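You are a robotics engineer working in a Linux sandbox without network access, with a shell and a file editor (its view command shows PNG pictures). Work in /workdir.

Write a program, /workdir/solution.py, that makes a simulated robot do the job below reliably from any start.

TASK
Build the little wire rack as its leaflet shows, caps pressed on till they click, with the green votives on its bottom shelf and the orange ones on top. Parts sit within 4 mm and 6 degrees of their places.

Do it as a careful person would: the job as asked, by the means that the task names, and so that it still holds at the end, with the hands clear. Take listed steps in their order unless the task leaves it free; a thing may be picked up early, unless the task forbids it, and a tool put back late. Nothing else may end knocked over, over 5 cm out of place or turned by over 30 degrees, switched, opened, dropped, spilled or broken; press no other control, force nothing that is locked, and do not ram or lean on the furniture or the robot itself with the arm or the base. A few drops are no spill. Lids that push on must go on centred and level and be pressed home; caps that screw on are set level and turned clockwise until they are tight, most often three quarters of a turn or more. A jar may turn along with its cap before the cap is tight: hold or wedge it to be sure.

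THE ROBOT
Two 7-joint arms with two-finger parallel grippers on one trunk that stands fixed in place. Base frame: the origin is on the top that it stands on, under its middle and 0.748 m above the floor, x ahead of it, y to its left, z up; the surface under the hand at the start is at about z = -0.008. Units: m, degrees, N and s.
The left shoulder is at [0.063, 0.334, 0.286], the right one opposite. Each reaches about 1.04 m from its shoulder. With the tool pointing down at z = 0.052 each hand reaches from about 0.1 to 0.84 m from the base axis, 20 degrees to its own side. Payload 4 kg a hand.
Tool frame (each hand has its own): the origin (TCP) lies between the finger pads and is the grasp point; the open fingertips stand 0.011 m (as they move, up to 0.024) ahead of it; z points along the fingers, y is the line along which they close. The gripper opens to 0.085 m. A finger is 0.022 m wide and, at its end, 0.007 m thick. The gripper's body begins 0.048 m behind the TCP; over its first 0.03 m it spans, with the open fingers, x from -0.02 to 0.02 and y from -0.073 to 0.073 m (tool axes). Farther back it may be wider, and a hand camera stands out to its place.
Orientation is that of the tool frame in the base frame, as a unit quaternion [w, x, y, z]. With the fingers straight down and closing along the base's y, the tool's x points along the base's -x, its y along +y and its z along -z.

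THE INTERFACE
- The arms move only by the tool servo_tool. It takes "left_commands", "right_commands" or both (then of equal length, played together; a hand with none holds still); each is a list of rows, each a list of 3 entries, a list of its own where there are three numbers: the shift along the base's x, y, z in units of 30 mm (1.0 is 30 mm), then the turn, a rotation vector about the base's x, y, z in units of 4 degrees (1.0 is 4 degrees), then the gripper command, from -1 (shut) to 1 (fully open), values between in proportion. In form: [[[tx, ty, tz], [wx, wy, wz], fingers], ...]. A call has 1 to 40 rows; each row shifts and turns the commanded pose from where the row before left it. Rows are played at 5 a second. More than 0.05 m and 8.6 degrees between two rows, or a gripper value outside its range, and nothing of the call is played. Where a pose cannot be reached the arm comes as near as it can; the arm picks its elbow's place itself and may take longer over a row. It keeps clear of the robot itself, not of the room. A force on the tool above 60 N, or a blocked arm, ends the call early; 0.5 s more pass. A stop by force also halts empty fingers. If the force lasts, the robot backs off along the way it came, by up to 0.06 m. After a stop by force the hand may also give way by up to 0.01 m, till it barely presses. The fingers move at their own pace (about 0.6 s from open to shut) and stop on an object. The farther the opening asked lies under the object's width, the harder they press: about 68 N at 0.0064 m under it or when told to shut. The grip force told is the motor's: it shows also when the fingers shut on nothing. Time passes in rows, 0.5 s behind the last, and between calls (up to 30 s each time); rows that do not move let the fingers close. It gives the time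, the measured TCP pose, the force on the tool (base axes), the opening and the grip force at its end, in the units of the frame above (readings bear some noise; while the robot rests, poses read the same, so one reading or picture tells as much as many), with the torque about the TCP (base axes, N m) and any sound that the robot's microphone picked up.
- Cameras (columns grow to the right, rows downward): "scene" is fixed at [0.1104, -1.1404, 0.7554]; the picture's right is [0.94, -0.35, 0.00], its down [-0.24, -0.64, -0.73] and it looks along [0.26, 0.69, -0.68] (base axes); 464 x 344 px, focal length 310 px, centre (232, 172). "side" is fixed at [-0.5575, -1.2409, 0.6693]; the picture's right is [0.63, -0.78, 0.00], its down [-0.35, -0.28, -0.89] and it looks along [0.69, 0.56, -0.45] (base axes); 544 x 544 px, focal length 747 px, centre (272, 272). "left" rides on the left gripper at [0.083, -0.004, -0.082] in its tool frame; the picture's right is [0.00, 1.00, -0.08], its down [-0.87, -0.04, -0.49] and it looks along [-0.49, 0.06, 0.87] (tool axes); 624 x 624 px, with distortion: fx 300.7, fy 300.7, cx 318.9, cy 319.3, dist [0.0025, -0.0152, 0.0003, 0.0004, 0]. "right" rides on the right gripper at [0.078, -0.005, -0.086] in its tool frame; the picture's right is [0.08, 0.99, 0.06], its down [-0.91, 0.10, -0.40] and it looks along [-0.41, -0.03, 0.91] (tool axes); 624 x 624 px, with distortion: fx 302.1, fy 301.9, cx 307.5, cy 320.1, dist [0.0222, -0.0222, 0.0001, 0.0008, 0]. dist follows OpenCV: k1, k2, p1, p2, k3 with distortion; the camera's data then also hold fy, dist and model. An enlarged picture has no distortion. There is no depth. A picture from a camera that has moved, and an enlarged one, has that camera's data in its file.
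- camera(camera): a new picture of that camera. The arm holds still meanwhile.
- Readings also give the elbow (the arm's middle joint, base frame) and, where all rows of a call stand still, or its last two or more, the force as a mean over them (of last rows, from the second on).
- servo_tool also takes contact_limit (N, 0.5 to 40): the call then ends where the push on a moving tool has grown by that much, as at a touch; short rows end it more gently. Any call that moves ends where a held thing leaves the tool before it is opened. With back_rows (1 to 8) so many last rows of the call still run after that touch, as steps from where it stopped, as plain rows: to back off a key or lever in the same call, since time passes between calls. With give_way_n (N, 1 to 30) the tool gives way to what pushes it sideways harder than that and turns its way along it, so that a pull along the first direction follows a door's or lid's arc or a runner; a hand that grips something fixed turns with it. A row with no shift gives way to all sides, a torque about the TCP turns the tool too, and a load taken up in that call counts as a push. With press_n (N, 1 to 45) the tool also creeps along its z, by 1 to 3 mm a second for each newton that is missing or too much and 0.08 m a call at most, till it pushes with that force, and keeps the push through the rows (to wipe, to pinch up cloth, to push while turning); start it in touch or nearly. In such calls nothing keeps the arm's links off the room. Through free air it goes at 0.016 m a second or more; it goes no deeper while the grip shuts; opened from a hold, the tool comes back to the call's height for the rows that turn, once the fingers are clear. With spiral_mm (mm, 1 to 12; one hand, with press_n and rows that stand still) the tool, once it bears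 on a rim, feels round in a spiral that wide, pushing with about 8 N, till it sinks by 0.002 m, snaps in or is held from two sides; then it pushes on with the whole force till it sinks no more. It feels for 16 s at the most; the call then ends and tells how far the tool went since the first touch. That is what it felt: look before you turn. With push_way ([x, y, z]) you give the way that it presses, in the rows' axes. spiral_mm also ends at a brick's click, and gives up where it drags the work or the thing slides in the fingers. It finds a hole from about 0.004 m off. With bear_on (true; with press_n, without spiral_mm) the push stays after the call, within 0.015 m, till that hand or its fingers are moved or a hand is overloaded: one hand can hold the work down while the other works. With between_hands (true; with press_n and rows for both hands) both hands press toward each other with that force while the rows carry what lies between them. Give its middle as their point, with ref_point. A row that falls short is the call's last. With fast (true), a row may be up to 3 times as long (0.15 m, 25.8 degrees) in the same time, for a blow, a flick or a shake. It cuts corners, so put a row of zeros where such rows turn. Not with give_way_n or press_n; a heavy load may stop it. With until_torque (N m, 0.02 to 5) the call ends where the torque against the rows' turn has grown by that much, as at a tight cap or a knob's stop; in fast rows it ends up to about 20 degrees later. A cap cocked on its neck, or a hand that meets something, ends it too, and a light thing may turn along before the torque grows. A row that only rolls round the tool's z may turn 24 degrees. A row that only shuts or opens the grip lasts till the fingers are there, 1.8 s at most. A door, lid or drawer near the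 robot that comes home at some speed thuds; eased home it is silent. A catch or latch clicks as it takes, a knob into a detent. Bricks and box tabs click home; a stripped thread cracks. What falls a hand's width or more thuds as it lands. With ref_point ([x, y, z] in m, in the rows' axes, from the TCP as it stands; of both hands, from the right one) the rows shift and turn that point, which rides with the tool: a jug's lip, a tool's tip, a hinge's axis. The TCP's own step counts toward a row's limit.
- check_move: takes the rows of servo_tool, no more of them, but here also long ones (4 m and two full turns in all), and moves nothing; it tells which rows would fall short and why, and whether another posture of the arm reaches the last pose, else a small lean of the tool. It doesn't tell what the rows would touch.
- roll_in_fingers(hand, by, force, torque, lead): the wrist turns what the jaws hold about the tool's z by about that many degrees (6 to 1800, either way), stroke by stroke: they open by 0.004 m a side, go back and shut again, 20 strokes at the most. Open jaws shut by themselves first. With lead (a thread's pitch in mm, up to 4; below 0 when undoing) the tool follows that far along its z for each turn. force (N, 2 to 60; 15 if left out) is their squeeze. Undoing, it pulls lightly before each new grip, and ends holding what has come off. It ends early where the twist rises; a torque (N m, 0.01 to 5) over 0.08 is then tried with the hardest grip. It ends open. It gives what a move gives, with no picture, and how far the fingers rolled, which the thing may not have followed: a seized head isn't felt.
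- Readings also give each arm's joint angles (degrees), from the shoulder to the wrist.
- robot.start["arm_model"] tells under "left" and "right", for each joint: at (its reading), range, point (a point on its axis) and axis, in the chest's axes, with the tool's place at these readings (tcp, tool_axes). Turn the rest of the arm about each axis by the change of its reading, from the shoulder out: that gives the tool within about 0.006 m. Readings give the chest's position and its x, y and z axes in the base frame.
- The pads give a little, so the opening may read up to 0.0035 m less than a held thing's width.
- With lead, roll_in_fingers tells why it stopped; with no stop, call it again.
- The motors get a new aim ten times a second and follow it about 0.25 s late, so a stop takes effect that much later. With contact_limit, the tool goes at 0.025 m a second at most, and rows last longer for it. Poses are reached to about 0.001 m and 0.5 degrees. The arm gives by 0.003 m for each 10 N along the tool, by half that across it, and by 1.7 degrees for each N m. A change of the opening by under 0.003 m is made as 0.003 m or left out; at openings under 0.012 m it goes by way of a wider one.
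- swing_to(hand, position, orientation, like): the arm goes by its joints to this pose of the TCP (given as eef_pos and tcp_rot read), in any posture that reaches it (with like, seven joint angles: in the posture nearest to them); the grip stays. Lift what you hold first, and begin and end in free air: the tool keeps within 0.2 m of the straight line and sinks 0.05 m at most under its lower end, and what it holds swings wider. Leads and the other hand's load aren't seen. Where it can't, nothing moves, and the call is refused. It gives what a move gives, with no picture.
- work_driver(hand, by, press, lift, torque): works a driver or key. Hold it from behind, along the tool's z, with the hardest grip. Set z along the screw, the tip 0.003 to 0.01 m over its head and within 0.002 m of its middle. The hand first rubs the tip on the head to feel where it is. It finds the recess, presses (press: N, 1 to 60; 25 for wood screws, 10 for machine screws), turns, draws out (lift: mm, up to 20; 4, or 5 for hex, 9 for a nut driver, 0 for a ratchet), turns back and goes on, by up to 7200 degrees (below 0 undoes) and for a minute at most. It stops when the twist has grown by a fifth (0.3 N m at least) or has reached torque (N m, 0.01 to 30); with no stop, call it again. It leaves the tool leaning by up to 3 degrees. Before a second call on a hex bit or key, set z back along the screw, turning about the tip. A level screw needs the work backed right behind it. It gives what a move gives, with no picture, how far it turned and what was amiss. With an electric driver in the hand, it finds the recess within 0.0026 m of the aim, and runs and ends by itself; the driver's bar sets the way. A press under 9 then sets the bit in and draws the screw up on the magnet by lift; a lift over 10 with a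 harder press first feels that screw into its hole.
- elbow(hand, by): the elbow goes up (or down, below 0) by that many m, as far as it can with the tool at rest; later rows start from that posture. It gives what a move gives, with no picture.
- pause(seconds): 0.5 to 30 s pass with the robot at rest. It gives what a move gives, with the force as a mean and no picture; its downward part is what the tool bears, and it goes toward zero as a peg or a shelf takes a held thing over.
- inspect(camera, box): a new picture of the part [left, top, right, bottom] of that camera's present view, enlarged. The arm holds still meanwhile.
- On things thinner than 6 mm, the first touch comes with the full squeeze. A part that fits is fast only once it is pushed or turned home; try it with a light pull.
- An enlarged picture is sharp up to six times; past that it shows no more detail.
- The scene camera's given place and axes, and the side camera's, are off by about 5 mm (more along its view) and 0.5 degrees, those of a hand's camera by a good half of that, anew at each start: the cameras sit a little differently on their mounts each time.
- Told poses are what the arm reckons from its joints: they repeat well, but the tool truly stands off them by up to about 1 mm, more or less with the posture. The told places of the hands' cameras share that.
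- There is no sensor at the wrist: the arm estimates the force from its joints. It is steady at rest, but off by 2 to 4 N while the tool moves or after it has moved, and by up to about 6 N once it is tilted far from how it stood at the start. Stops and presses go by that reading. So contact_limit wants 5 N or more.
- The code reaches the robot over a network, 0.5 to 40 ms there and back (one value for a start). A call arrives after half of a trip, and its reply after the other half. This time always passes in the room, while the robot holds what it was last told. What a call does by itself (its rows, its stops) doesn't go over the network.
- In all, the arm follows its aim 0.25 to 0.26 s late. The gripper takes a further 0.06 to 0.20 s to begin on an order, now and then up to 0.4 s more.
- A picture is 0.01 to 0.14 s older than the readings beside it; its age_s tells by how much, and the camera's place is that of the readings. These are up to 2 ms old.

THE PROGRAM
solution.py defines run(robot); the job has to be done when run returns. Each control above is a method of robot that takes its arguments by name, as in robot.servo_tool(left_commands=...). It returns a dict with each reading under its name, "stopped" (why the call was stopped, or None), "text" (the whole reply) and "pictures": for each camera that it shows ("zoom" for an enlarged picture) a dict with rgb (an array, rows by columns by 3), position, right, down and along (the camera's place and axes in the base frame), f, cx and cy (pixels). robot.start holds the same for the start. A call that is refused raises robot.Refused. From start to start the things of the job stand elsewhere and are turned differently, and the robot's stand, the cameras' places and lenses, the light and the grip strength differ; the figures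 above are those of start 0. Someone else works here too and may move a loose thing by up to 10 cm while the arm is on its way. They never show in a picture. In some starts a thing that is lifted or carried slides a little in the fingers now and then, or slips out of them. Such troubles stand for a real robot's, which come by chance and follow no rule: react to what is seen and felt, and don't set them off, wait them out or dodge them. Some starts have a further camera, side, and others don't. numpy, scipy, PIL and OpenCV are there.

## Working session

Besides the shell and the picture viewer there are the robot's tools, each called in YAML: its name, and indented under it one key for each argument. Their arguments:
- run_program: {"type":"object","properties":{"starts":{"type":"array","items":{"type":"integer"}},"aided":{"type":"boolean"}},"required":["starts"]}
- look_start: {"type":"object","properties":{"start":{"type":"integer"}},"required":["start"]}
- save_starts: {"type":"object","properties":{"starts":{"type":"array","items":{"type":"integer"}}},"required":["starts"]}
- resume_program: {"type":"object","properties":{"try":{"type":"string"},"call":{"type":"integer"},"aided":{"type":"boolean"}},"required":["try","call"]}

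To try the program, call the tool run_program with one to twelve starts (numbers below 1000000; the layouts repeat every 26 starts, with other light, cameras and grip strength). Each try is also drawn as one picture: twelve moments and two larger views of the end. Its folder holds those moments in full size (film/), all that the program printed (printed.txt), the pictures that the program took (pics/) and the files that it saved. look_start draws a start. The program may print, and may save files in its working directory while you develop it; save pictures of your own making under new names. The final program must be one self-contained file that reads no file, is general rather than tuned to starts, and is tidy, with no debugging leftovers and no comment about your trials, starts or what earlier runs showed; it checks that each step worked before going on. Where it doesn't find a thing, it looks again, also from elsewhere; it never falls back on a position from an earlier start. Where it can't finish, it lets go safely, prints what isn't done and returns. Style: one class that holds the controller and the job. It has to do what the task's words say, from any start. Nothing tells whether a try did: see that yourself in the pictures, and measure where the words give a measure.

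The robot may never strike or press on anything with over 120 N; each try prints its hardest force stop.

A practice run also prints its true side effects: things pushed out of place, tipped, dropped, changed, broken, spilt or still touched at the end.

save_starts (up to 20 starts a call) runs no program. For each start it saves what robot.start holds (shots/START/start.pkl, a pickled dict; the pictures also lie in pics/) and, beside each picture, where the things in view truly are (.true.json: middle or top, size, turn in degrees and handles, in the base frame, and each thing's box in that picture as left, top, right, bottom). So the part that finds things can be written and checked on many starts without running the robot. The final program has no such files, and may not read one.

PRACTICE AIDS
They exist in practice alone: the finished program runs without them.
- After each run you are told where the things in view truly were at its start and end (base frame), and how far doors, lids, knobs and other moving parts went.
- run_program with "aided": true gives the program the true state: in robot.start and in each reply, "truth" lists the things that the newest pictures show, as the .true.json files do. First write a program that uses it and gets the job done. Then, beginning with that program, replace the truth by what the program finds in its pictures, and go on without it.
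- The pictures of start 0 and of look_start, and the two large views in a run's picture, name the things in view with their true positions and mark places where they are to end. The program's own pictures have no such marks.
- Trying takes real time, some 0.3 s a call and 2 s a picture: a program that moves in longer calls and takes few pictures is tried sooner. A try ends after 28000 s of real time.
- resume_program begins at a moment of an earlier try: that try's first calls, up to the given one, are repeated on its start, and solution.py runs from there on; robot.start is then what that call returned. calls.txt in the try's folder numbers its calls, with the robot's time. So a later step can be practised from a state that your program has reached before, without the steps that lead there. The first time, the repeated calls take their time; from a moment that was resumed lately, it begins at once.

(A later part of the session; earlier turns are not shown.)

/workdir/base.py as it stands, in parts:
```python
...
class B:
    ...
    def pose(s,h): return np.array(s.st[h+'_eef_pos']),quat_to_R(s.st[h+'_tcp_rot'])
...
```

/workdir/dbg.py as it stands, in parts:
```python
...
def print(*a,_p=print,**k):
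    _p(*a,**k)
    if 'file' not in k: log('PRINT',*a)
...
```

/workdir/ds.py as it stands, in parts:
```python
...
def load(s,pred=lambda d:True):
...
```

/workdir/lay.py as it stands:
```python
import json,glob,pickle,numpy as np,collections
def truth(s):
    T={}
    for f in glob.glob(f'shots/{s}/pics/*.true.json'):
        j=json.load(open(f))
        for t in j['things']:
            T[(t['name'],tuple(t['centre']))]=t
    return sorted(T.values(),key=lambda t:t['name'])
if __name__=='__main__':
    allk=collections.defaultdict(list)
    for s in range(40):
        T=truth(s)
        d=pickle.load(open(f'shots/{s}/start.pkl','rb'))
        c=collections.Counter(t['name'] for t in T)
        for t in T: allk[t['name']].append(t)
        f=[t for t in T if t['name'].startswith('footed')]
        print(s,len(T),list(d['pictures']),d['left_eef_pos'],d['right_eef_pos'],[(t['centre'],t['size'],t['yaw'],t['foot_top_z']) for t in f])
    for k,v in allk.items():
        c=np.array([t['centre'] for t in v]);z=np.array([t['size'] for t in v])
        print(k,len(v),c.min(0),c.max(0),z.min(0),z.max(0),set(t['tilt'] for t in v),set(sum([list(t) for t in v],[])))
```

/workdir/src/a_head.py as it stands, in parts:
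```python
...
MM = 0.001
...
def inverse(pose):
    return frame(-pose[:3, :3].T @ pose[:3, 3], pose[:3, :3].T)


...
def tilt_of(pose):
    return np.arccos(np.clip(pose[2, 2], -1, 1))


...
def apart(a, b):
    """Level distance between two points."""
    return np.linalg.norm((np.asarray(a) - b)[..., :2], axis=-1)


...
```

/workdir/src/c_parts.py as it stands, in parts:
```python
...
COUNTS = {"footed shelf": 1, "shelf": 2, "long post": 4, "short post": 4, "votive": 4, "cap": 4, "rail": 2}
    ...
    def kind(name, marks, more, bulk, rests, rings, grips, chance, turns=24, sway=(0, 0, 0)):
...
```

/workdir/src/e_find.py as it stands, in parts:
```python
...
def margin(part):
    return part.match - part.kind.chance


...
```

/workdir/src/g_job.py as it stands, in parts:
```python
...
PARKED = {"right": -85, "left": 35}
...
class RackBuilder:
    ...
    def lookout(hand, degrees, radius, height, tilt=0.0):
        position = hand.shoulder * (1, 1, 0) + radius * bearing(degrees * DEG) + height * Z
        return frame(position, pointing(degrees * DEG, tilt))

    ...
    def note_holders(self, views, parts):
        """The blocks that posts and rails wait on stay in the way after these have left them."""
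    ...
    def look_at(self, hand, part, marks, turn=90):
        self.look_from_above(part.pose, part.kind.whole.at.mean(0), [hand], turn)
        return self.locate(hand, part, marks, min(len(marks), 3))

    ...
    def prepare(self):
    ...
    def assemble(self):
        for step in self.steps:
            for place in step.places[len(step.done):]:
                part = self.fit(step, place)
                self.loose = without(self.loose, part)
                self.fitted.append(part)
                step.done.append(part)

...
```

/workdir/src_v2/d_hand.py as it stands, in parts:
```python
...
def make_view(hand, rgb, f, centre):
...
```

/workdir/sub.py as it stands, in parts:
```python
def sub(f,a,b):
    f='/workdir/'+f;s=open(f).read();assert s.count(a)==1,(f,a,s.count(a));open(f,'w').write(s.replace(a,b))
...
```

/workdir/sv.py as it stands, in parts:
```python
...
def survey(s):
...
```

```bash
cd /workdir && sed -n 1,330p src/g_job.py
```

```text
# ---------------------------------------------------------------- the job

ROUNDS = {"right": [(-10, 0), (-55, 0), (-95, 0), (-50, 1), (-24, 1), (2, 1), (28, 1), (32, 0)],
          "left": [(-2, 0), (-8, 1), (-35, 1), (-40, 0)]}
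PARKED = {"right": -85, "left": 35}
SET_DOWN = Record(depth=0.0, leeway=0.01, marks=[])


class Setback(Exception):
    """Something has not worked as meant."""


class RackBuilder:
    def __init__(self, robot):
        self.robot = robot
        self.hands = [Record(name=name, side=side, shoulder=np.array([0.06, -0.33 * side, 0.2857]), opening=0.085,
                             load=None, grip=None, hold=None, parked=False) for name, side in (("right", 1), ("left", -1))]
        self.clicked, self.scans = False, 0
        self.note(robot.start)
        for hand in self.hands:
            picture = robot.start["pictures"][hand.name]
            hand.lens = picture["rgb"], picture["f"], (picture["cx"], picture["cy"])
            hand.mount = hand.told_mount = inverse(hand.tool) @ self.camera_pose(picture)
        self.table, self.ground, self.scale, self.kit, self.steps = -0.005, None, None, None, None
        self.rack, self.loose, self.fitted, self.holders, self.phantoms = None, [], [], [], []
        self.fixtures = [block(frame((0.03, 0, 0)), 0, 0.14, rounding=0.058), block(frame((-0.17, 0, 0)), 0, 1, (0.23, 0.04))]

    # ------------------------------------------------------------ moving

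    def note(self, reply):
        for hand in self.hands:
            if hand.name + "_eef_pos" in reply:
                axes = Rotation.from_quat(np.roll(reply[hand.name + "_tcp_rot"], -1)).as_matrix()
                hand.tool = frame(reply[hand.name + "_eef_pos"], axes)
                hand.force, hand.width = np.array(reply[hand.name + "_ft_force"]), reply[hand.name + "_gripper_width"]
        self.clicked |= any(sound in str(reply.get("heard")) for sound in ("snap", "click"))

    def call(self, control, **arguments):
        reply = getattr(self.robot, control)(**arguments)
        self.note(reply)
        for hand in self.hands:
            if hand.load:
                hand.load.pose = hand.tool @ hand.hold
                if hand.width < hand.opening + MM:
                    name, hand.load = hand.load.kind.name, None
                    raise Setback(f"a {name} slipped out of the fingers")
        return reply

    def move(self, hand, *poses, step=0.03, rest=2, **limits):
        """Go straight through the poses; tells whether that went without a stop."""
        fingers, rows = min(hand.opening / 0.0425 - 1, 1.0), []
        for last, pose in zip((hand.tool, *poses), poses):
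            shift, turn = (pose - last)[:3, 3], rotvec(pose[:3, :3] @ last[:3, :3].T) / DEG
            count = int(max(np.linalg.norm(shift) / step, np.linalg.norm(turn) / 4)) + 1
            rows += [[(shift / count / 0.03).tolist(), (turn / count / 4).tolist(), fingers]] * count
        rows += [[[0, 0, 0], [0, 0, 0], fingers]] * rest
        return not any(self.call("servo_tool", **{hand.name + "_commands": rows[first:first + 40]}, **limits)["stopped"]
                       for first in range(0, len(rows), 40))

    def touch_down(self, hand, height):
        """Sink gently, to that height at most; tells whether the hand met something."""
        return not self.move(hand, shifted(hand.tool, (height - hand.tool[2, 3]) * Z), step=1.2 * MM, contact_limit=6)

    def set_fingers(self, hand, opening):
        if opening != hand.opening:
            hand.opening = opening
            self.move(hand, rest=3)

    def swing(self, hand, tool):
        """Go by the joints, or row by row where that is refused; tells whether that went without a stop."""
        angles = posture(hand, tool) / DEG * (hand.side, 1, 1, 1, -hand.side, 1, -hand.side)
        try:
            return not self.call("swing_to", hand=hand.name, position=tool[:3, 3].tolist(), like=angles.tolist(),
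                                 orientation=np.roll(Rotation.from_matrix(tool[:3, :3]).as_quat(), 1).tolist())["stopped"]
        except self.robot.Refused:
            return self.move(hand, *sweep(hand, hand.tool, tool))

    def other(self, hand):
        return self.hands[hand is self.hands[0]]

    def obstacles(self, *ignored):
        return self.fixtures + self.holders + blocks_of(*without(self.loose + self.fitted, *ignored))

    def fly(self, hand, goal):
        other = self.other(hand)
        balls = hand_balls(hand.width, hand.load and hand.load.kind, hand.hold)
        way = route(hand, hand.tool, goal, balls, self.obstacles(hand.load) + arm_blocks(other, other.tool), self.table)
        if way is None:
            raise Setback(f"the {hand.name} arm has no clear way")
        up, swings, down = way
        hand.parked = False
        if not (self.move(hand, *up, step=0.045, rest=0) and all(self.swing(hand, pose) for pose in swings)
                and self.move(hand, *down) and np.linalg.norm((hand.tool - goal)[:3, 3]) < 0.01):
            raise Setback(f"the {hand.name} arm was stopped on its way")

    @staticmethod
    def lookout(hand, degrees, radius, height, tilt=0.0):
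        position = hand.shoulder * (1, 1, 0) + radius * bearing(degrees * DEG) + height * Z
        return frame(position, pointing(degrees * DEG, tilt))

    def parking(self, hand):
        return self.lookout(hand, PARKED[hand.name], 0.34, 0.42)

    def park(self, hand):
        if not hand.parked:
            self.fly(hand, self.parking(hand))
            hand.parked = True

    def travel(self, hand, goal):
        self.park(self.other(hand))
        self.fly(hand, goal)

    # ------------------------------------------------------------ looking

    @staticmethod
    def camera_pose(picture):
        left, _, right = np.linalg.svd(np.array([picture["right"], picture["down"], picture["along"]]).T)
        return frame(picture["position"], left @ right)

    def picture(self, hand, box):
        picture = self.call("inspect", camera=hand.name, box=[int(edge) for edge in box])["pictures"]["zoom"]
        hand.tool = self.camera_pose(picture) @ inverse(hand.told_mount)
        return make_view(hand, picture["rgb"], picture["f"], (picture["cx"] - 0.5, picture["cy"] - 0.5))

    def zoom(self, hand, shape, pose, margin):
        """An enlarged view of the shape; None if too little of it is in sight."""
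        wide = make_view(hand, *hand.lens)
        points, pixels, _ = outline(shape, pose, wide)
        if len(points) < max(12, 0.2 * len(shape.at)):
            return None
        low, high, size = pixels.min(0), pixels.max(0), len(wide.hidden)
        depth = np.median(apply(inverse(wide.pose) @ pose, points)[:, 2])
        half = int(np.clip(max(high - low) / 2 + margin * wide.f / depth + 6, size / 12, size / 2))
        middle = np.clip((low + high) // 2, half, size - half)
        return self.picture(hand, [*(middle - half), *(middle + half)])

    def calibrate(self, hand):
        """Find how the camera sits on the hand, from its view of the open finger pads."""
        wide, views = make_view(hand, *hand.lens), []
        for pad in apply(hand.tool, np.array([(3, 45, -5), (3, -45, -5)]) * MM):
            half = int(0.03 * wide.f / apply(inverse(wide.pose), pad)[2])
            middle = np.clip(project(wide, pad).astype(int), half, len(wide.hidden) - half)
            views.append(self.picture(hand, [*(middle - half), *(middle + half)]))
            views[-1].pose, views[-1].hidden[:] = hand.told_mount, 0
        tool = find_tool(views)
        if tool is not None:
            hand.mount = inverse(tool) @ hand.told_mount

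    def scan(self, around=None):
        """Sharp views of the table, or only around a point; each time from somewhat different places."""
        views, turn = [], (0, 11, -11)[self.scans % 3]
        self.scans += 1
        stops = [(hand, self.lookout(hand, degrees + turn, 0.31 + 0.19 * far, 0.34, -5 * DEG * far))
                 for hand in self.hands for degrees, far in ROUNDS[hand.name]]
        if around is not None:
            nearest = np.argsort([apart(apply(tool, 0.08 * X), around) for _, tool in stops])[:4]
            stops = [stops[index] for index in sorted(nearest)]
        for hand, tool in stops:
            self.travel(hand, tool)
            if hand.mount is hand.told_mount and hand.width > 0.084:
                self.calibrate(hand)
            views.append(stitched([self.picture(hand, (u, v, u + 224, v + 224)) for v in (0, 200) for u in (0, 200, 400)]))
        return views

    def size_up(self, views):
        """Learn the kit's scale, the table's height and where the leaflets and the wall behind them stand."""
        rough = gauge(views, TABLE, self.table)
        fine = rough is not None and regauge(spot(views, make_kit(rough[0])["shelf"], TABLE, rough[1], [])[:2])
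        if fine:
            self.scale, self.table = rough[0] * fine[0], fine[1]
            self.kit, self.steps = make_kit(self.scale), make_steps(self.scale)
            boards = leaflets(views, TABLE, self.table)
            self.fixtures += boards + [block(upright(board.pose[:3, 3], yaw_of(board.pose)) @ frame(0.28 * Y), -1, 1, (1.5, 0.2))
                                       for board in boards[:1]]

    def missing(self, name):
        return COUNTS[name] - sum(part.kind.name == name for part in self.loose + self.fitted)

    def note_holders(self, views, parts):
        """The blocks that posts and rails wait on stay in the way after these have left them."""
        blocks, k = [], self.scale * MM
        for part in parts:
            if not part.kind.rests or abs(part.pose[2, 3] - self.table - part.kind.rests) > 3 * MM:
                continue
            if part.kind.name == "rail":
                blocks.append(block(part.pose @ frame(20 * k * Y), -part.kind.rests, LEG * k, (81 * k, 36 * k)))
                continue
            if clearance(part.pose[None, :3, 3], blocks) > 4 * MM:
                blocks.append(holder_of(views, part, self.scale) or block(part.pose, -part.kind.rests, 0, rounding=0.02))
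            blocks.append(block(part.pose, 0, STUD * k, rounding=5 * MM))
        self.holders += blocks

    def candidates(self, views, kind, around):
        """What may be the missing parts of a kind: standing as at the start or, once work has begun, anyhow."""
        area, known = area_around(around), self.loose + self.fitted
        found = spot(views, kind, area, self.table, known)
        if not self.rack or sum(margin(part) > 0.15 for part in found) >= self.missing(kind.name):
            return found
        step = next(step for step in self.steps if len(step.done) < len(step.places))
        deck, top = (self.rack.pose @ step.places[0])[2, 3], area_around(self.rack.pose[:3, 3], 0.14)
        for where, level in (area, self.table + BLOCK * self.scale * MM * (not kind.rests)), (top, deck):
            found += spot(views, amended(kind, waiting=kind.marks), where, level - kind.rests, known)
        for where, level in ((area, self.table), (top, deck)) if kind.fallen else ():
            found += seek(views, kind.fallen, where, level, (90, 180) if around is None else range(15, 181, 15))
        for part in found:
            part.match -= 0.1 * sum(apart(part.pose[:3, 3], point) < 0.008 for point in self.phantoms)
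        return [part for part in likeliest(found, known) if clearance(part.pose[None, :3, 3], self.fixtures) > -5 * MM]

    def survey(self, around=None):
        """Find the parts whose places are unknown: first around the point, then all over the table."""
        for around, needed in (around, 0.05), (None, 0), (around, -0.04), (None, -0.08):
            views = self.scan(around)
            if not self.kit:
                self.size_up(views)
            for name in filter(self.missing, COUNTS if self.kit else ()):
                found = [part for part in self.candidates(views, self.kit[name], around)[:self.missing(name)] if margin(part) > needed]
                self.loose += found
                self.note_holders(views, found)
            del views
            if not any(map(self.missing, COUNTS)):
                return

    def find_again(self, lost):
        """Seek a part anew, along with those that stood in one holder with it."""
        around = lost.pose[:3, 3]
        self.loose = [part for part in without(self.loose, lost)
                      if not (part.kind.rests and lost.kind.rests and apart(part.pose[:3, 3], around) < 0.1)]
        self.survey(around)

    def measure(self, hand, marks, pose, reach, slack, needed=1):
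        """Sight the marks of a thing near the pose; gives its true pose, or None if too few of them show."""
        sightings = []
        for mark in marks:
            view = self.zoom(hand, mark.shape, pose @ frame(mark.offset), reach)
            seen = view and sight(view, mark, pose, reach, slack[3:] * (len(marks) == 1))
            if seen and seen.match > 0.35:
                sightings.append(seen)
        return consensus(pose, sightings, slack, needed)

    def feel(self, hand):
        """Measure how the part sits in the fingers; tells whether it could be seen."""
        kind, pose = hand.load.kind, hand.tool @ hand.hold
        shots = [(view, mark) for mark in kind.held if (view := self.zoom(hand, mark.shape, pose @ frame(mark.offset), 14 * MM))]
        held = held_pose(shots, kind, hand.tool @ hand.hold, hand.tool)
        if held is not None:
            hand.hold = inverse(hand.tool) @ held
        return held is not None

    def look_from_above(self, pose, middle, hands, turn=90):
        """Bring a camera over a point of a thing, to look at it across its length; gives the camera's hand."""
        options, blocks = [], self.obstacles()
        for hand in hands:
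            balls = hand_balls(hand.width)
            for half, more, tilt in itertools.product((0, 180), range(-66, 90, 22), (0, 15, -15, 30, -30)):
                yaw = yaw_of(pose) + (turn + half + more) * DEG
                tool = frame(apply(pose, middle), pointing(yaw, tilt * DEG)) @ frame((-0.03, 0, -0.15))
                cost = strain(hand, tool) + abs(tilt) / 15 + max(abs(more) - 22, 0) / 8 + 0.3 * hand.parked
                for higher in (0, 0.05, 0.1, 0.15) if cost < np.inf else ():
                    station = raised(hand, tool, tool[2, 3] + higher)
                    if room(hand, station, balls, blocks + column_blocks(self.other(hand)), 0.03) >= 0.03:
                        options.append((cost + 20 * higher + 0.1 * abs(wrap(yaw - yaw_of(hand.tool))), hand, station))
                        break
        if not options:
            raise Setback("no camera can be brought over the work")
        _, hand, tool = min(options, key=lambda option: option[0])
        self.travel(hand, tool)
        return hand

    def set_rack(self, pose):
        for part in self.fitted:
            part.pose = pose @ part.place

    def find_rack(self, step):
        """Measure where the rack stands, at the level that the step works on."""
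        covers = blocks_of(*(amended(part, pose=part.place) for part in step.done))
        marks = [mark for mark in step.marks if clearance(mark.offset[None], covers) > MM]
        marks += [Record(shape=mark.shape, offset=apply(part.place, mark.offset)) for part in step.done for mark in part.kind.marks]
        middle = np.mean([mark.offset for mark in step.marks], axis=0)
        slack = STANDING * (1, 1, 6 if len(self.fitted) == 1 else 1, 1, 1, 1)
        for turn in 90, 55, 125:
            hand = self.look_from_above(self.rack.pose, middle, self.hands, turn)
            pose = self.measure(hand, marks, self.rack.pose, 10 * MM, slack, needed=3)
            if pose is not None:
                self.set_rack(pose)
                return
            around = self.rack.pose[:3, 3]
            deck = max(part.place[2, 3] + part.kind.rings[0] for part in self.fitted if "shelf" in part.kind.name)
            kind = amended(self.rack.kind, waiting=marks, rings=(deck, self.rack.kind.rings[1]))
            for found in spot(self.scan(around), kind, area_around(around), self.table, self.loose)[:1]:
                if found.match > 0.35:
                    yaw = yaw_of(self.rack.pose)
                    self.set_rack(upright(found.pose[:3, 3], yaw + wrap(yaw_of(found.pose) - yaw, np.pi)))
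        raise Setback("the rack is not to be found")

    # ------------------------------------------------------------ planning

    def choose(self, parts, place, coming=(), gone=()):
        """The part, the hand, the grip and the part's turns that make the move to the place easiest."""
        kind, best = parts[0].kind, Record(cost=np.inf)
        for hand in sorted(self.hands, key=lambda hand: hand.parked):
            others = [*column_blocks(self.other(hand)), *coming]
            sites = [Record(pose=part.pose, blocks=self.obstacles(part, *gone) + others) for part in parts]
            goal = Record(pose=self.rack.pose @ place, blocks=self.obstacles(*parts[:len(parts) == 1], *gone) + others)
            for grip in sorted(kind.grips, key=lambda grip: grip.cost):
                cost = grip.cost + 0.5 * hand.parked
                if cost >= best.cost or not (handy_turns(kind, grip, goal.pose) and handy_turns(kind, grip, sites[0].pose)):
                    continue
                empty, laden = hand_balls(grip.opening), hand_balls(grip.width, kind, inverse(grip.pose))

                def stations(site):
                    tools = [(turn, site.pose @ turn @ grip.pose) for turn in handy_turns(kind, grip, site.pose)]
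                    rated = [(station_cost(hand, tool, empty, laden, site.blocks, self.table), turn, posture(hand, tool)[6])
                             for turn, tool in tools]
                    return [station for station in rated if cost + station[0] < best.cost]

                starts = [(part, start) for part, site in zip(parts, sites) for start in stations(site)]
                plans = [Record(cost=cost + start[0] + end[0] + 0.1 * abs(start[2] - end[2]), hand=hand, part=part, grip=grip,
                                spin=start[1], place=place @ end[1]) for end in starts and stations(goal) for part, start in starts]
                plans = sorted(plans, key=lambda plan: plan.cost)[:3]
                best = next((plan for plan in plans if plan.cost < best.cost and self.passable(plan, laden, gone)), best)
        return best

    def first_plan(self, parts, places):
        return next((plan for place in places if (plan := self.choose(parts, place)).cost < np.inf), None)

    def passable(self, plan, laden, gone):
        """Whether the laden arm has a way from the part to the place, past the other arm where that parks."""
        start, end = plan.part.pose @ plan.spin @ plan.grip.pose, self.rack.pose @ plan.place @ plan.grip.pose
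```

```bash
cd /workdir && sed -n 331,620p src/g_job.py
```

```text
        other = self.other(plan.hand)
        blocks = self.obstacles(plan.part, *gone) + arm_blocks(other, self.parking(other))
        return bool(route(plan.hand, shifted(start, LIFT * Z), hovering(end), laden, blocks, self.table))

    def free_places(self):
        """A few places on the table, in the rack's frame, that lie among the kit's parts and have the most room."""
        blocks = self.obstacles() + [solid for hand in self.hands for solid in column_blocks(hand)]
        middle, rated, points = np.mean([solid.pose[:3, 3] for solid in self.holders], axis=0), [], []
        for x, y in itertools.product(np.arange(-0.36, 0.37, 0.02), repeat=2):
            point = np.array([middle[0] + x, middle[1] + y, self.table])
            if cv2.pointPolygonTest(self.ground, point[:2].tolist(), False) > 0:
                space = min(clearance(point[None] + 0.01 * Z, blocks, enough=0.08), apart(point, self.rack.pose[:3, 3]) - 0.13,
                            *(apart(point, hand.shoulder) - 0.2 for hand in self.hands))
                rated += [(space - 0.1 * np.hypot(x, y), point)] * int(space > 0.035)
        for _, point in sorted(rated, key=lambda item: -item[0]):
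            points += [point] * all(apart(point, other) > 0.07 for other in points)
        return [inverse(self.rack.pose) @ frame(point) for point in points[:6]]

    # ------------------------------------------------------------ handling a part

    def locate(self, hand, part, marks, needed=1):
        pose = self.measure(hand, marks, part.pose, 8 * MM, part.kind.slack * (1, 1, 4 if needed > 1 else 1, 1, 1, 1), needed)
        if pose is None:
            self.phantoms.append(part.pose[:3, 3])
            raise Setback(f"a {part.kind.name} is not where it should be")
        return pose

    def look_at(self, hand, part, marks, turn=90):
        self.look_from_above(part.pose, part.kind.whole.at.mean(0), [hand], turn)
        return self.locate(hand, part, marks, min(len(marks), 3))

    def approach(self, hand, part, station):
        """Bring the hand before the part, and measure from close by where that stands."""
        kind = part.kind
        if kind.waiting and len(kind.spins) == 2:
            part.pose = self.look_at(hand, part, kind.waiting)
        self.travel(hand, backed(part.pose @ station))
        if kind.waiting:
            pose = self.locate(hand, part, kind.held or kind.waiting)
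            if len(kind.spins) > 2:
                part.pose = pose
            elif apart((pose @ station)[:3, 3], (part.pose @ station)[:3, 3]) > 2.5 * MM:
                raise Setback(f"a {kind.name} has moved")

    def pick(self, plan):
        hand, part, grip, kind = plan.hand, plan.part, plan.grip, plan.part.kind
        station = plan.spin @ grip.pose
        self.approach(hand, part, station)
        tool, hand.grip, hand.opening = part.pose @ station, grip, grip.opening
        self.move(hand, backed(tool, 0.04), step=0.008)
        self.move(hand, tool, step=0.004, contact_limit=10)
        if np.linalg.norm((hand.tool - tool)[:3, 3]) > 2.5 * MM:
            for other in kind.grips:
                other.cost += 2 * (other.point == grip.point)
            raise Setback(f"the fingers met something on their way to a {kind.name}")
        self.set_fingers(hand, grip.width - 5 * MM if kind.name == "votive" else 0.0)
        if not max(grip.width - 4 * MM, MM) < hand.width < grip.width + 3 * MM:
            raise Setback(f"the fingers missed a {kind.name}")
        hand.load, hand.hold = part, inverse(hand.tool) @ part.pose @ plan.spin
        hand.hold[1, 3] = inverse(grip.pose)[1, 3]
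        plan.origin = inverse(self.rack.pose) @ part.pose @ plan.spin
        self.move(hand, shifted(hand.tool, LIFT * Z), step=0.006, rest=0)

    def press(self, hand, force, done):
        """Push down a little harder each time, without drifting sideways, till done() or the force is reached."""
        start, pushed = hand.tool[:3, 3], np.zeros(3)
        while not done() and hand.force[2] < force and pushed[2] > -0.035:
            shift = 0.7 * (start - hand.tool[:3, 3]) * (1, 1, 0) - 1.5 * MM * Z
            pushed += shift
            if not self.move(hand, shifted(hand.tool, shift), rest=1):
                return
        sunk = (start - hand.tool[:3, 3]) * Z
        if pushed.any():
            self.move(hand, shifted(hand.tool, -pushed - sunk), step=3 * MM)

    def seat(self, hand, tool, step):
        """Lower the held part till it bears, feeling round if it catches; tells whether the tool got to the pose."""
        def proud():
            return (hand.tool - tool)[2, 3]

        self.move(hand, shifted(tool, (step.depth + 0.04) * Z), step=0.008)
        for gap in step.leeway + 0.008, step.leeway:
            if not self.move(hand, shifted(tool, (step.depth + gap) * Z), step=0.004, contact_limit=8):
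                return False
        free, lowest = hand.force[2], tool[2, 3] - step.leeway - 3 * MM
        bears = self.touch_down(hand, lowest)
        if step.depth and proud() > 3 * MM:
            self.move(hand, rest=5, press_n=10, spiral_mm=3, push_way=[0, 0, -1])
            bears = proud() > -3 * MM and self.touch_down(hand, lowest)
        if bears and proud() < step.depth - 3 * MM:
            self.press(hand, free + 15, lambda: proud() < 1.5 * MM)
        return bears and abs(proud() + 0.7 * MM) < step.leeway

    def sound(self, hand, step, place):
        """Measure how high a rail sits in the fingers, by standing it on the deck beside its sockets."""
        tool = self.rack.pose @ shifted(place, (5 * MM, -0.3 * place[1, 3], step.depth)) @ inverse(hand.hold)
        self.move(hand, shifted(tool, 0.035 * Z), step=0.008)
        if self.touch_down(hand, tool[2, 3] - 0.015):
            hand.hold = inverse(shifted(tool, (hand.tool - tool)[2, 3] * Z)) @ tool @ hand.hold

    def put(self, hand, step, place):
        """Bring the held part to the place and seat it. If it can't be seen in the fingers, try to either side too."""
        kind = hand.load.kind
        footprint = blocks_of(Record(kind=kind, pose=place))
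        seats = [mark for mark in step.marks if clearance(mark.offset[None], footprint) < MM]
        for aside in 0, 5 * MM, -5 * MM:
            self.travel(hand, hovering(self.rack.pose @ place @ inverse(hand.hold), 0.1 if kind.name == "shelf" else 0.065))
            seen = self.feel(hand)
            nearest = sorted(seats, key=lambda mark: apart(apply(self.rack.pose, mark.offset), apply(hand.tool, 0.08 * X)))
            for mark in nearest[:2]:
                if (pose := self.measure(hand, [mark], self.rack.pose, 6 * MM, STANDING * (1, 1, 0, 0, 0, 0))) is not None:
                    self.set_rack(pose)
                    break
            if kind.name == "rail":
                self.sound(hand, step, place)
            tool = self.rack.pose @ place @ inverse(hand.hold) @ frame((not seen) * aside * X)
            if self.seat(hand, tool, step):
                return
            self.move(hand, shifted(hand.tool, ((tool - hand.tool)[2, 3] + step.depth + 0.015) * Z), step=0.006)
        raise Setback(f"a {kind.name} would not go into its place")

    def release(self, hand):
        hand.load = None
        if hand.grip:
            opening, hand.grip = hand.grip.opening, None
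            self.set_fingers(hand, max(opening, hand.width + 3 * MM))
            self.move(hand, backed(hand.tool, 0.02), backed(hand.tool), step=0.008)

    def put_back(self, plan):
        """Free the hand after a setback: what it still holds goes back to where it came from, or onto the table."""
        hand, holder = plan.hand, amended(SET_DOWN, depth=STUD * MM * bool(plan.part.kind.rests))
        for step, place in [(holder, plan.origin), *((SET_DOWN, place) for place in self.free_places())] if hand.load else ():
            with contextlib.suppress(Setback):
                self.travel(hand, hovering(self.rack.pose @ place @ inverse(hand.hold)))
                self.seat(hand, self.rack.pose @ place @ inverse(hand.hold), step)
                break
        self.release(hand)

    def click(self, hand, cap):
        """Press a cap home with the shut fingertips."""
        axes = hand.tool[:3, :3]
        tips = (-9 * MM * np.sign(round(axes[2, 0], 1)), 0, fingertip(0))
        tool = frame(apply(cap.pose, CAP * self.scale * MM * Z) - axes @ tips, axes)
        self.set_fingers(hand, 0.0)
        for force in 46, 52:
            self.move(hand, shifted(tool, 0.012 * Z), step=0.008)
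            self.move(hand, shifted(tool, 0.006 * Z))
            force += hand.force[2]
            if self.touch_down(hand, tool[2, 3] - 6 * MM):
                self.press(hand, force, lambda: self.clicked)
            self.move(hand, shifted(hand.tool, 0.01 * Z), backed(tool, 0.045), step=0.008)
            if self.clicked:
                return
        raise Setback("a cap did not click")

    def check(self, hand, part):
        """See that the part sits in its place; in doubt, look again from elsewhere."""
        for turn in (0, 90, 45) if len(part.kind.spins) > 2 else (90, 45):
            with contextlib.suppress(Setback):
                pose = self.look_at(hand, part, part.kind.marks, turn) if turn else self.locate(hand, part, part.kind.marks)
                if sits(part.kind, pose, part.pose):
                    return
        raise Setback(f"a {part.kind.name} is off its place")

    def carry(self, plan, step=SET_DOWN):
        """Take the part to the place, and check that it sits there; tells whether it does."""
        hand, part = plan.hand, plan.part
        try:
            self.pick(plan)
            self.clicked = False
            self.put(hand, step, plan.place)
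            self.release(hand)
            part.place, part.pose = plan.place, self.rack.pose @ plan.place
            if part.kind.name == "cap" and step.depth:
                if not self.clicked:
                    self.click(hand, part)
                return True
            if part.kind.waiting or step is not SET_DOWN:
                self.check(hand, part)
                return True
        except Setback as setback:
            print(f"Setback: {setback}; looking again.")
            self.put_back(plan)
        self.find_again(part)
        return False

    def stand_up(self, part):
        """Stand a fallen part on a free place or, where one move can't do that, lay it there so that the next can."""
        kind, places = part.kind, self.free_places()
        beds = ((place, place @ resting(kind, np.zeros(3), rot(yaw * DEG * Z) @ rot(90 * DEG * X)))
                for place in places[:3] for yaw in (90, 270, 0, 180))
        beds = (bed for place, bed in beds if self.choose([amended(part, pose=self.rack.pose @ bed)], place, gone=[part]).cost < np.inf)
        plan = self.first_plan([part], itertools.chain(places, beds))
        if plan:
            self.carry(plan)
        else:
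            self.phantoms.append(part.pose[:3, 3])
            self.find_again(part)

    # ------------------------------------------------------------ the steps

    def waiting_for(self, step):
        return [part for part in self.loose if part.kind.name == step.name and part.kind.waiting
                and (not step.colour or (part.redness > 0.2) == (step.colour == "orange"))]

    def cost_later(self, part, place, steps):
        """How hard it will be to bring the part to the place once these steps are done."""
        coming = blocks_of(*(Record(kind=self.kit[step.name], pose=self.rack.pose @ place) for step in steps for place in step.places))
        return min(self.choose([part], place, coming, [part for step in steps for part in self.waiting_for(step)]).cost, 100)

    def clear_site(self):
        """Move aside the caps and votives that the rising rack would shut in."""
        for step in self.steps[5], self.steps[7]:
            for _ in range(len(step.places) + 1):
                near = [part for part in self.waiting_for(step) if apart(part.pose[:3, 3], self.rack.pose[:3, 3]) < 0.25]
                shut_in = [part for part in near if self.cost_later(part, frame(0.24 * Z), self.steps[:5]) > 4]
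                plan = shut_in and self.first_plan(shut_in, self.free_places())
                if not plan:
                    break
                self.carry(plan)

    def plan_for(self, step, place):
        """The easiest move; of the two shelves, the one goes first that the rack would hem in more."""
        parts = self.waiting_for(step)
        if not parts:
            raise Setback(f"no {step.name} is to be seen")
        if step is self.steps[2]:
            plan = min((self.choose([part], place) for part in parts),
                       key=lambda plan: plan.cost - self.cost_later(plan.part, self.steps[4].places[0], self.steps[:4]))
        else:
            in_the_way = [part for part in parts if (abs(apply(inverse(self.rack.pose), part.pose[:3, 3])[:2]) < (0.135, 0.085)).all()]
            plan = self.choose(in_the_way[:1] or parts, place)
        if plan.cost == np.inf:
            raise Setback(f"no hand can bring a {step.name} to its place")
        return plan

    def fit(self, step, place):
        """Get a part into this place of the rack."""
        for attempt in range(14):
            fallen = [part for part in self.loose if not part.kind.waiting]
            if fallen:
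                self.stand_up(fallen[0])
                continue
            if attempt or not step.done:
                self.find_rack(step)
            plan = self.plan_for(step, place)
            if self.carry(plan, step):
                return plan.part
        raise Setback(f"a {step.name} could not be fitted")

    def prepare(self):
        for hand in self.hands:
            self.move(hand, *climb(hand, hand.tool, 0.42))
        self.survey()
        if self.missing("footed shelf"):
            raise Setback("the footed shelf is not to be seen")
        self.ground = cv2.convexHull(np.float32([part.pose[:2, 3] for part in self.loose]))
        self.rack = next(part for part in self.loose if part.kind.name == "footed shelf")
        self.rack.place, self.loose, self.fitted = np.eye(4), without(self.loose, self.rack), [self.rack]
        self.clear_site()

    def assemble(self):
        for step in self.steps:
            for place in step.places[len(step.done):]:
                part = self.fit(step, place)
                self.loose = without(self.loose, part)
                self.fitted.append(part)
                step.done.append(part)

    def build(self):
        try:
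            self.prepare()
            self.assemble()
            print("The rack is built and stocked.")
        except (Setback, self.robot.Refused) as trouble:
            undone = [f"{len(step.places) - len(step.done)} x {step.colour or ''} {step.name}".replace("  ", " ")
                      for step in self.steps or make_steps(1.0) if len(step.done) < len(step.places)]
            print(f"Stopped: {trouble}. Not fitted: {', '.join(undone)}.")
        for hand in self.hands:
            with contextlib.suppress(Setback, self.robot.Refused):
                self.release(hand)
                self.park(hand)


def run(robot):
    RackBuilder(robot).build()
```

```bash
cd /workdir && cat p1.py; echo ------; cat t4.py; echo ------; cat s1.py; echo -----; cat sv.py; echo -----; cat ds.py; echo ----; cat dd.py; cat lg.sh; cat rp.py; cat sub.py
```

```text
# offline dry run of the planner on found/*.pkl
from dev import *
class Dry(RackBuilder):
    def __init__(s,n):
        F=pickle.load(open(f'found/{n}.pkl','rb'));st=pickle.load(open(f'shots/{n}/start.pkl','rb'))
        super().__init__(Record(start=st));s.scale,s.table=F['scale'],F['table'];s.kit=make_kit(s.scale);s.steps=make_steps(s.scale);s.out=[]
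        boards=[Record(**b) for b in F['leaflets']]
        s.fixtures+=boards+[block(upright(b.pose[:3,3],yaw_of(b.pose))@frame(.28*Y),-1,1,(1.5,.2)) for b in boards[:1]]
        G=[np.array(t['centre']) for t in truth(n) if 'green' in t['name']]
        s.loose=[Record(kind=s.kit[k],pose=P,redness=float(min(apart(g,P[:3,3]) for g in G)>.01)) for k,P in F['parts']]
        s.rack=s.loose.pop([p.kind.name for p in s.loose].index('footed shelf'));s.rack.place=np.eye(4);s.fitted=[s.rack]
        s.note_holders(s.loose);s.ground=cv2.convexHull(np.float32([p.pose[:2,3] for p in s.loose+s.fitted]))
        for h in s.hands: h.tool=s.lookout(h,PARKED[h.name],.34,.42);h.parked=h.side<0
    def move(s,h,*P,**k):
        if P: h.tool=P[-1]
        return True
    def swing(s,h,T): h.tool=T;return True
    def find_rack(s,st): s.look_from_above(s.rack.pose,np.mean([m.offset for m in st.marks],0),s.hands)
    def locate(s,h,p,*a): return p.pose
    def carry(s,P,st=None):
        h,part=P.hand,P.part;tag=part.kind.name[:3]+'>'*(not st)
        A=part.pose@P.spin@P.grip.pose;B=s.rack.pose@P.place@P.grip.pose;e=hand_balls(P.grip.opening)
        g=[room(h,A,e,s.obstacles(part),.02)/MM,room(h,B,e,s.obstacles(part),.02)/MM];t=180-tilt_of(A)/DEG
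        if t>1 or min(g)<5 or h.side<0 or not st or 'she' in tag: s.out.append(f'{tag}{"L"*(h.side<0)}:{t:.0f}/{g[0]:.0f}/{g[1]:.0f}'+(f'/c{P.grip.cost:.0f}' if 'she' in tag else ''))
        h.width=P.grip.opening
        try:
            if len(part.kind.spins)==2: s.look_at(part,[h])
            s.travel(h,backed(A));h.load,h.hold,h.tool=part,inverse(P.grip.pose),shifted(A,LIFT*Z);s.travel(h,hovering(B,.1 if 'she' in tag else .065))
        except Setback as e: s.out.append(f'**{tag} {e}**')
        h.load=None;part.place=P.place;part.pose=s.rack.pose@P.place
        part.kind=min(part.kind.attitudes,key=lambda k:abs(tilt_of(k.lie)-tilt_of(part.pose)));return True
if __name__=='__main__':
  for n in map(int,sys.argv[1:]):
    t=time.time();d=Dry(n)
    try: d.clear_site();d.assemble()
    except Setback as e: d.out.append(f'**{e}**')
    print(n,'%.0fs'%(time.time()-t),*[o for o in d.out if 'she' in o or '*' in o or '>' in o],flush=True)
------

def _assemble(s):
    R=np.random.default_rng(_START);log('PICS0',_S.calls)
    for k in (5,5,5,0,0,3,3,1,7,7,6):
        st=s.steps[k];place=st.places[R.integers(len(st.places))];P=s.choose(s.waiting_for(st),place);h=P.hand
        s.loose=without(s.loose,P.part)
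        try:
            s.pick(P);o=s.other(h);goal=hovering(s.rack.pose@P.place@P.grip.pose)
            up,sw,down=route(h,h.tool,goal,hand_balls(h.width,h.load.kind,h.hold),s.obstacles()+arm_blocks(o,o.tool),s.table);u=R.random()
            if u<.35: z=R.uniform(h.tool[2,3],up[-1][2,3]);s.move(h,*climb(h,h.tool,z));rest=[raised(h,h.tool,z+.05)]
            else:
                s.move(h,*up);W=sweep(h,h.tool,sw[0]);i=R.integers(len(W));s.swing(h,W[i]);rest=W[i:i+4]
            log('DROP',P.part.kind.name,h.load.pose[:3,3]/MM,round(u,2));h.load=None;h.opening=h.width+.008;h.grip=None;s.move(h,*rest,rest=5)
        except Setback as e: h.load=None;s.release(h)
    log('PICS1',_S.calls);s.scans=0;s.scan();_save(s)
    _pk.dump(s.robot.camera(camera='scene')['truth'],open('truth.pkl','wb'))
RackBuilder.assemble=_assemble;RackBuilder.clear_site=lambda s:None
------
from sv import *
cv2.setNumThreads(1);os.makedirs('found',exist_ok=True)
for s in map(int,sys.argv[1:]):
    V,fix=survey(s);t=time.time();T=truth(s)
    sc,tz=gauge(V,AREA,-.005);kit=make_kit(sc)
    S=spot(V,kit['shelf'],AREA,tz,[]);f,tz2=regauge(S[:2]);kit=make_kit(sc*f)
    out=f'{s} s {sc:.3f} {sc*f:.4f} z {tz/MM:.1f} {tz2/MM:.1f} '+str([int(t['foot_top_z'][0]*1000) for t in T if 'foot' in t['name']]);known=[]
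    for (name,n),key in zip(COUNTS.items(),['small','footed','long','short','votive','cap','rail']):
        P=spot(V,kit[name],AREA,tz2,known);known+=P[:n]
        e=[min([apart(p.pose[:3,3],np.array(t_['centre'])) for p in P[:n]]+[1])/MM for t_ in T if key in t_['name']]
        out+=f' |{name[:2]} '+','.join('%d'%(100*p.match) for p in P[n-1:n])+'/'+','.join('%d'%(100*p.match) for p in P[n:n+1])+' e%.1f'%max(e+[0])
    print(out,np.sort([p.redness for p in known if p.kind.name=='votive'])[1:3],'%.0fs'%(time.time()-t),flush=True)
    pickle.dump(dict(scale=sc*f,table=tz2,parts=[(p.kind.name,p.pose) for p in known],fix=fix),open(f'found/{s}.pkl','wb'))
    g=2*MM;A=np.full((len(V),*map_size(AREA,g),3),np.nan,np.float16)
    for a,v in zip(A,V):
        w,rgb,seen=laid_flat(v,AREA,tz2+.008,g);a[w][seen>0]=rgb[seen>0]
    import warnings;warnings.simplefilter('ignore')
    cv2.imwrite(f'found/{s}.png',np.nan_to_num(np.nanmedian(A.astype(np.float32),0))[...,::-1].astype(np.uint8))
-----
from dev import *
def survey(s):
    D=load(s,lambda d:d['tag'][0] in('finger','survey'));fix={};V=[]
    for h in('left','right'):
        F=[d for d in D if d['tag'][0]=='finger' and d['hand']==h][:2];W=[mkview(d['pic']) for d in F]
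        told=inverse(frame(*F[0]['tcp']))@W[0].pose
        for w in W: w.pose=told
        T=find_tool(W);fix[h]=(told,inverse(T)@told)
    for n in sorted({d['tag'][1] for d in D if d['tag'][0]=='survey'}):
        tiles=[]
        for d in D:
            if d['tag']==('survey',n):
                v=mkview(d['pic']);told,mt=fix[d['hand']];tiles.append(make_view(v.rgb,v.pose@inverse(told),mt,v.f,v.centre,.085))
        V.append(stitched(tiles))
    return V,fix
AREA=np.array([-.12,-.95,.85,.6])
ims=[]
def show(V,p,n=3,half=.09):
    c=p.pose[:3,3]+.02*Z
    for v in sorted([v for v in V if in_sight(v,project(v,c[None])).all()],key=lambda v:apart(v.pose[:3,3],c))[:n]:
        u=project(v,c);k=160/(half*v.f/np.linalg.norm(c-v.pose[:3,3]));M=np.c_[k*np.eye(2),190-k*u]
        w=Record(rgb=cv2.warpAffine(v.rgb,M,(380,380)),hidden=cv2.warpAffine(v.hidden,M,(380,380)),pose=v.pose,f=v.f*k,centre=v.centre*k+M[:,2]);ims.append(overlay(w,[(p.kind.whole,p.pose)],r=8))
def tell(p): print(p.kind.name,p.pose[:3,3]/MM,round(yaw_of(p.pose)/DEG,1),round(p.match,2),[[(round(g.match,2),round(float(np.linalg.norm(miss(g,apply(p.pose,g.offset))))/MM,1),round(float(np.linalg.norm(apply(p.pose,g.offset)-g.eye)/np.linalg.norm(g.point-g.eye)),3)) for g in G] for G in p.sightings])
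-----
import pickle,glob,cv2,numpy as np
def load(s,pred=lambda d:True):
    run=sorted(g for g in glob.glob(f'/workdir/runs/00[6-8]_start{s}'))[-1]
    D=pickle.load(open(run+'/data.pkl','rb'));F=sorted(glob.glob(run+'/pics/*_zoom.png'))
    P=[d for d in D if 'pic' in d]
    assert len(P)==len(F),(len(P),len(F))
    for d,f in zip(P,F):
        if pred(d): d['pic']['rgb']=cv2.imread(f)[...,::-1].copy()
    return [d for d in D if pred(d)]
----
from rp import *
DS=[1,3,4,6,8,10,13,16,18,20,22,24]
def scans(r,lo,hi):
    S=state(r);C=[c for c in picno(r) if lo<c<=hi];groups=[]
    for c in C:
        if groups and groups[-1][-1]==c-1: groups[-1].append(c)
        else: groups.append([c])
    L={int(l.split('|')[0]):l for l in open(rdir(r)+'/log.txt') if re.match(r'\d+\|\d+     s',l)};V=[]
    for g in groups:
        if len(g)<6: continue
        l=L[g[0]-1];h=S.hands[l.split()[2]=='l'];w=float(re.search(r' w ([\d.]+) ',l)[1])*MM
        V.append(stitched([pview(r,c,h,w) for c in g[-6:]]))
    return V
def dropset(n,old=True):
    r=f'019_start{n}';T=open(rdir(r)+'/log.txt').read();a,b=(int(re.search(f'PICS{i} (\\d+)',T)[1]) for i in (0,1))
    return state(r),old and scans(r,0,a)[:12],scans(r,b,9999),pickle.load(open(rdir(r)+'/truth.pkl','rb'))
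def mosaic(V,area,z,grain=.001):
    im=np.zeros((*map_size(area,grain),3),np.uint8);best=np.full(im.shape[:2],9.);v_,u_=np.indices(best.shape)
    for v in V:
        if f:=laid_flat(v,area,z,grain):
            w,rgb,seen=f;d=np.hypot(area[0]+u_[w]*grain-v.pose[0,3],area[1]+v_[w]*grain-v.pose[1,3])+9*(seen==0);m=d<best[w];im[w][m]=rgb[m];best[w][m]=d[m]
    return np.clip(im[...,::-1]*(130/np.median(im.max(2))),0,255).astype(np.uint8)
if __name__=='__main__':
    ims=[]
    for n in DS:
        S,_,V,T=dropset(n,0);c=S.rack.pose[:3,3];ims.append(mosaic(V,np.array([.1,c[1]-.36,.66,c[1]+.44]),S.table+.012,.0008))
    print([t for t in T if 'post' in t['name']][2])
    for k in (0,1): cv2.imwrite(f'v/d{k}.png',np.vstack([np.hstack([cv2.resize(i,(620,886),interpolation=cv2.INTER_AREA) for i in ims[6*k+j:6*k+j+3]]) for j in (0,3)]))

def show(p,V,i=0,text=''):
    v=best_views(V,apply(p.pose,p.kind.middle))[i];c=project(v,apply(p.pose,p.kind.middle));h=max(p.kind.size*2700,40);z=150/h
    w=Record(rgb=cv2.warpAffine(v.rgb,np.c_[z*np.eye(2),150-z*c],(300,300),flags=cv2.INTER_CUBIC),pose=v.pose,f=v.f*z,centre=v.centre*z+150-z*c,hidden=np.zeros((300,300),np.uint8))
    im=overlay(w,[(p.kind.sparse,p.pose)],150/np.percentile(w.rgb.max(2),70),18);cv2.putText(im,'%s %.2f %d'%(text,p.match,tilt_of(p.pose)/DEG),(3,20),0,.7,(0,255,255),2)
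    a,b=project(w,apply(p.pose,[p.kind.middle,2*p.kind.middle])).astype(int).tolist();cv2.arrowedLine(im,a,b,(0,0,255),2);return im
def sheet(ims,cols=8,size=235):
    ims=[cv2.resize(i,(size,size),interpolation=cv2.INTER_AREA) for i in ims];ims+=[ims[0]*0]*(-len(ims)%cols)
    cv2.imwrite('v/a.png',np.vstack([np.hstack(ims[i:i+cols]) for i in range(0,len(ims),cols)]))
# usage: lg.sh run from to
awk -F'|' -v a=$2 -v b=$3 '$1>=a && $1<=b' /workdir/runs/$1*/log.txt | sed 's/  */ /g;s/\[ /[/g' | if [ -z "$4" ]; then sed 's/ q \[[^]]*\]//'; else cat; fi | cut -c1-${W:-170}
# replay helpers: views and feel cases of a run
from dev import *
import glob,re,types
sys.modules.setdefault('solution',sys.modules['dev'])
def rdir(r): return f'/workdir/runs/{r}'
def state(r,call=10**9):
    n=max([k for k in (int(os.path.basename(f)[:-4]) for f in glob.glob(rdir(r)+'/st/*.pkl')) if k<=call]);S=Record(**pickle.load(open(f'{rdir(r)}/st/{n}.pkl','rb')));S.kit=make_kit(S.scale);return S
import functools
@functools.cache
def picno(r):
    C=[int(l.split()[0]) for l in open(rdir(r)+'/calls.txt') if 'inspect' in l]
    return dict(zip(C,sorted(int(os.path.basename(f).split('_')[0]) for f in glob.glob(rdir(r)+'/pics/*_zoom.png'))))
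def pview(r,n,hand,width):
    n=picno(r)[n]
    j=json.load(open(f'{rdir(r)}/pics/{n:03d}_zoom.json'));rgb=cv2.imread(f'{rdir(r)}/pics/{n:03d}_zoom.png')[...,::-1].copy()
    hand.tool=RackBuilder.camera_pose(j)@inverse(hand.told_mount);hand.width=width
    return make_view(hand,rgb,j['f'],(j['cx']-.5,j['cy']-.5))
def feels(r):
    for l in open(rdir(r)+'/log.txt'):
        if m:=re.search(r'PLAN (.*) (right|left) .*tilt (\d+)',l): name,h,tilt=m[1],m[2],int(m[3]);first=True
        if m:=re.search(r' w ([\d.]+) ',l): w=float(m[1])*MM
        if 'M feel' in l and first and name!='shelf':
            first=False;c=int(l.split('|')[0]);S=state(r,c);hand=S.hands[h=='left'];v=pview(r,c,hand,w);k=S.kit[name]
            G=[g for g in k.grips if abs(180-tilt_of(g.pose)/DEG-tilt)<1]
            g=max(G,key=lambda g:(s.match if (s:=sight(v,k.held[0],hand.tool@inverse(g.pose),3*MM)) else 0))
            yield Record(run=r,call=c,view=v,kind=k,hold=inverse(g.pose),tool=hand.tool,tilt=tilt,line=l)
def sub(f,a,b):
    f='/workdir/'+f;s=open(f).read();assert s.count(a)==1,(f,a,s.count(a));open(f,'w').write(s.replace(a,b))
def between(f,a,b,new):
    f='/workdir/'+f;s=open(f).read();assert s.count(a)==1,(f,a,s.count(a));i=s.index(a);j=s.index(b,i+1);open(f,'w').write(s[:i]+new+s[j:])
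```

```bash
cd /workdir && cat dev.py && python - <<'E'
from sub import *
sub('p1.py',"s.note_holders(s.loose);","s.note_holders([],s.loose);")
sub('p1.py',"if len(part.kind.spins)==2: s.look_at(part,[h])","if len(part.kind.spins)==2: s.look_at(h,part,part.kind.waiting)")
sub('p1.py',"        part.kind=min(part.kind.attitudes,key=lambda k:abs(tilt_of(k.lie)-tilt_of(part.pose)));return True","        return True")
sub('sv.py',"tiles.append(make_view(v.rgb,v.pose@inverse(told),mt,v.f,v.centre,.085))","tiles.append(make_view(Record(tool=v.pose@inverse(told),mount=mt,width=.085),v.rgb,v.f,v.centre))")
E
cat > s6.py <<'E'
# first-survey regression + dry run of the planner
from sv import *
import p1
cv2.setNumThreads(1)
class D(p1.Dry):
    def __init__(s,n):
        st=pickle.load(open(f'shots/{n}/start.pkl','rb'));RackBuilder.__init__(s,Record(start=st));s.V=survey(n)[0];s.out=[];s.rounds=0
        for h in s.hands: h.tool=s.lookout(h,PARKED[h.name],.34,.42);h.parked=h.side<0
    def scan(s,around=None): s.rounds+=1;return s.V
for n in map(int,sys.argv[1:]):
    d=D(n);t=time.time();T=truth(n)
    d.survey();d.survey=lambda:0;t1=time.time()
    out=f'{n} r{d.rounds} s{d.scale:.3f} '
    for (name,c),key in zip(COUNTS.items(),['small','footed','long','short','votive','cap','rail']):
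        key={'footed shelf':'footed','shelf':'small'}.get(name,key)
        P=[p for p in d.loose if p.kind.name==name]
        e=[min([apart(p.pose[:3,3],np.array(t_['centre'])) for p in P]+[1])/MM for t_ in T if key in t_['name']]
        out+=f'{name[:2]}{len(P)} {100*min([margin(p) for p in P]+[1]):.0f} e{max(e+[0]):.0f}|'
    out+=' H'+''.join('S' if b.half[0]>.03 and b.half[0]==b.half[1] else 'o' if b.rounding>.01 else '' for b in d.holders)
    try: d.prepare();d.assemble()
    except Setback as e: d.out.append(f'**{e}**')
    print(out,'%.0f+%.0fs'%(t1-t,time.time()-t1),*[o for o in d.out if 'she' in o or '*' in o or '>' in o],flush=True)
E
(timeout 560 python s6.py 0 1 2 > /tmp/a.txt 2>&1 &) ; timeout 560 python s6.py 13 17 3 > /tmp/b.txt 2>&1; sleep 5; cat /tmp/a.txt /tmp/b.txt
```

```text
import glob as _g
for _f in sorted(_g.glob('/workdir/src/*.py')): exec(compile(open(_f).read(),_f,'exec'))
import pickle,time,sys,json,os
from mont import mont
from ds import load
from lay import truth
np.set_printoptions(precision=2,suppress=True,linewidth=190)
def mkview(pic):
    U,_,V=np.linalg.svd(np.array([pic['right'],pic['down'],pic['along']]).T)
    return Record(rgb=pic['rgb'],pose=frame(pic['position'],U@V),f=pic['f'],centre=np.array([pic['cx'],pic['cy']])-0.5,hidden=np.zeros(pic['rgb'].shape[:2],np.uint8))
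def overlay(view,items,gain=1.5,r=20):
    im=np.clip(view.rgb[...,::-1]*float(gain),0,255).astype(np.uint8).copy()
    im[view.hidden>0,0]=120
    for k,(sh,T) in enumerate(items):
        for p in outline(sh,T,view)[1]: cv2.circle(im,tuple(np.round(p*16).astype(int).tolist()),r,[(0,255,0),(255,255,0),(255,0,255)][k%3],-1,cv2.LINE_AA,4)
    return im
0 r1 s1.030 fo1 30 e0|sh2 28 e1|lo4 12 e1|sh4 10 e1|vo4 33 e1|ca4 30 e0|ra2 37 e1| HSSSS 16+20s cap>:27/18/20 she:0/20/6/c0 she:0/20/6/c0
1 r1 s0.999 fo1 16 e0|sh2 24 e0|lo4 7 e1|sh4 10 e1|vo4 24 e1|ca4 19 e0|ra2 34 e1| HSSSS 16+22s sheL:0/20/6/c0 she:0/20/6/c0
2 r1 s0.990 fo1 22 e1|sh2 27 e1|lo4 10 e1|sh4 12 e1|vo4 26 e1|ca4 20 e0|ra2 11 e2| HSSSS 15+17s she:0/20/6/c0 she:0/20/6/c0
13 r1 s1.038 fo1 18 e0|sh2 28 e1|lo4 22 e1|sh4 21 e1|vo4 27 e1|ca4 24 e0|ra2 31 e0| HSSSS 16+25s sheL:0/12/20/c8 sheL:0/20/6/c0
17 r1 s1.017 fo1 22 e1|sh2 27 e1|lo4 15 e1|sh4 16 e1|vo4 27 e1|ca4 30 e0|ra2 31 e1| HSSSS 16+23s sheL:0/17/11/c9 sheL:0/20/6/c0
3 r1 s1.053 fo1 28 e0|sh2 33 e1|lo4 19 e1|sh4 21 e1|vo4 32 e1|ca4 34 e0|ra2 33 e1| HSSSS 15+17s she:0/14/6/c0 she:0/20/6/c0
```

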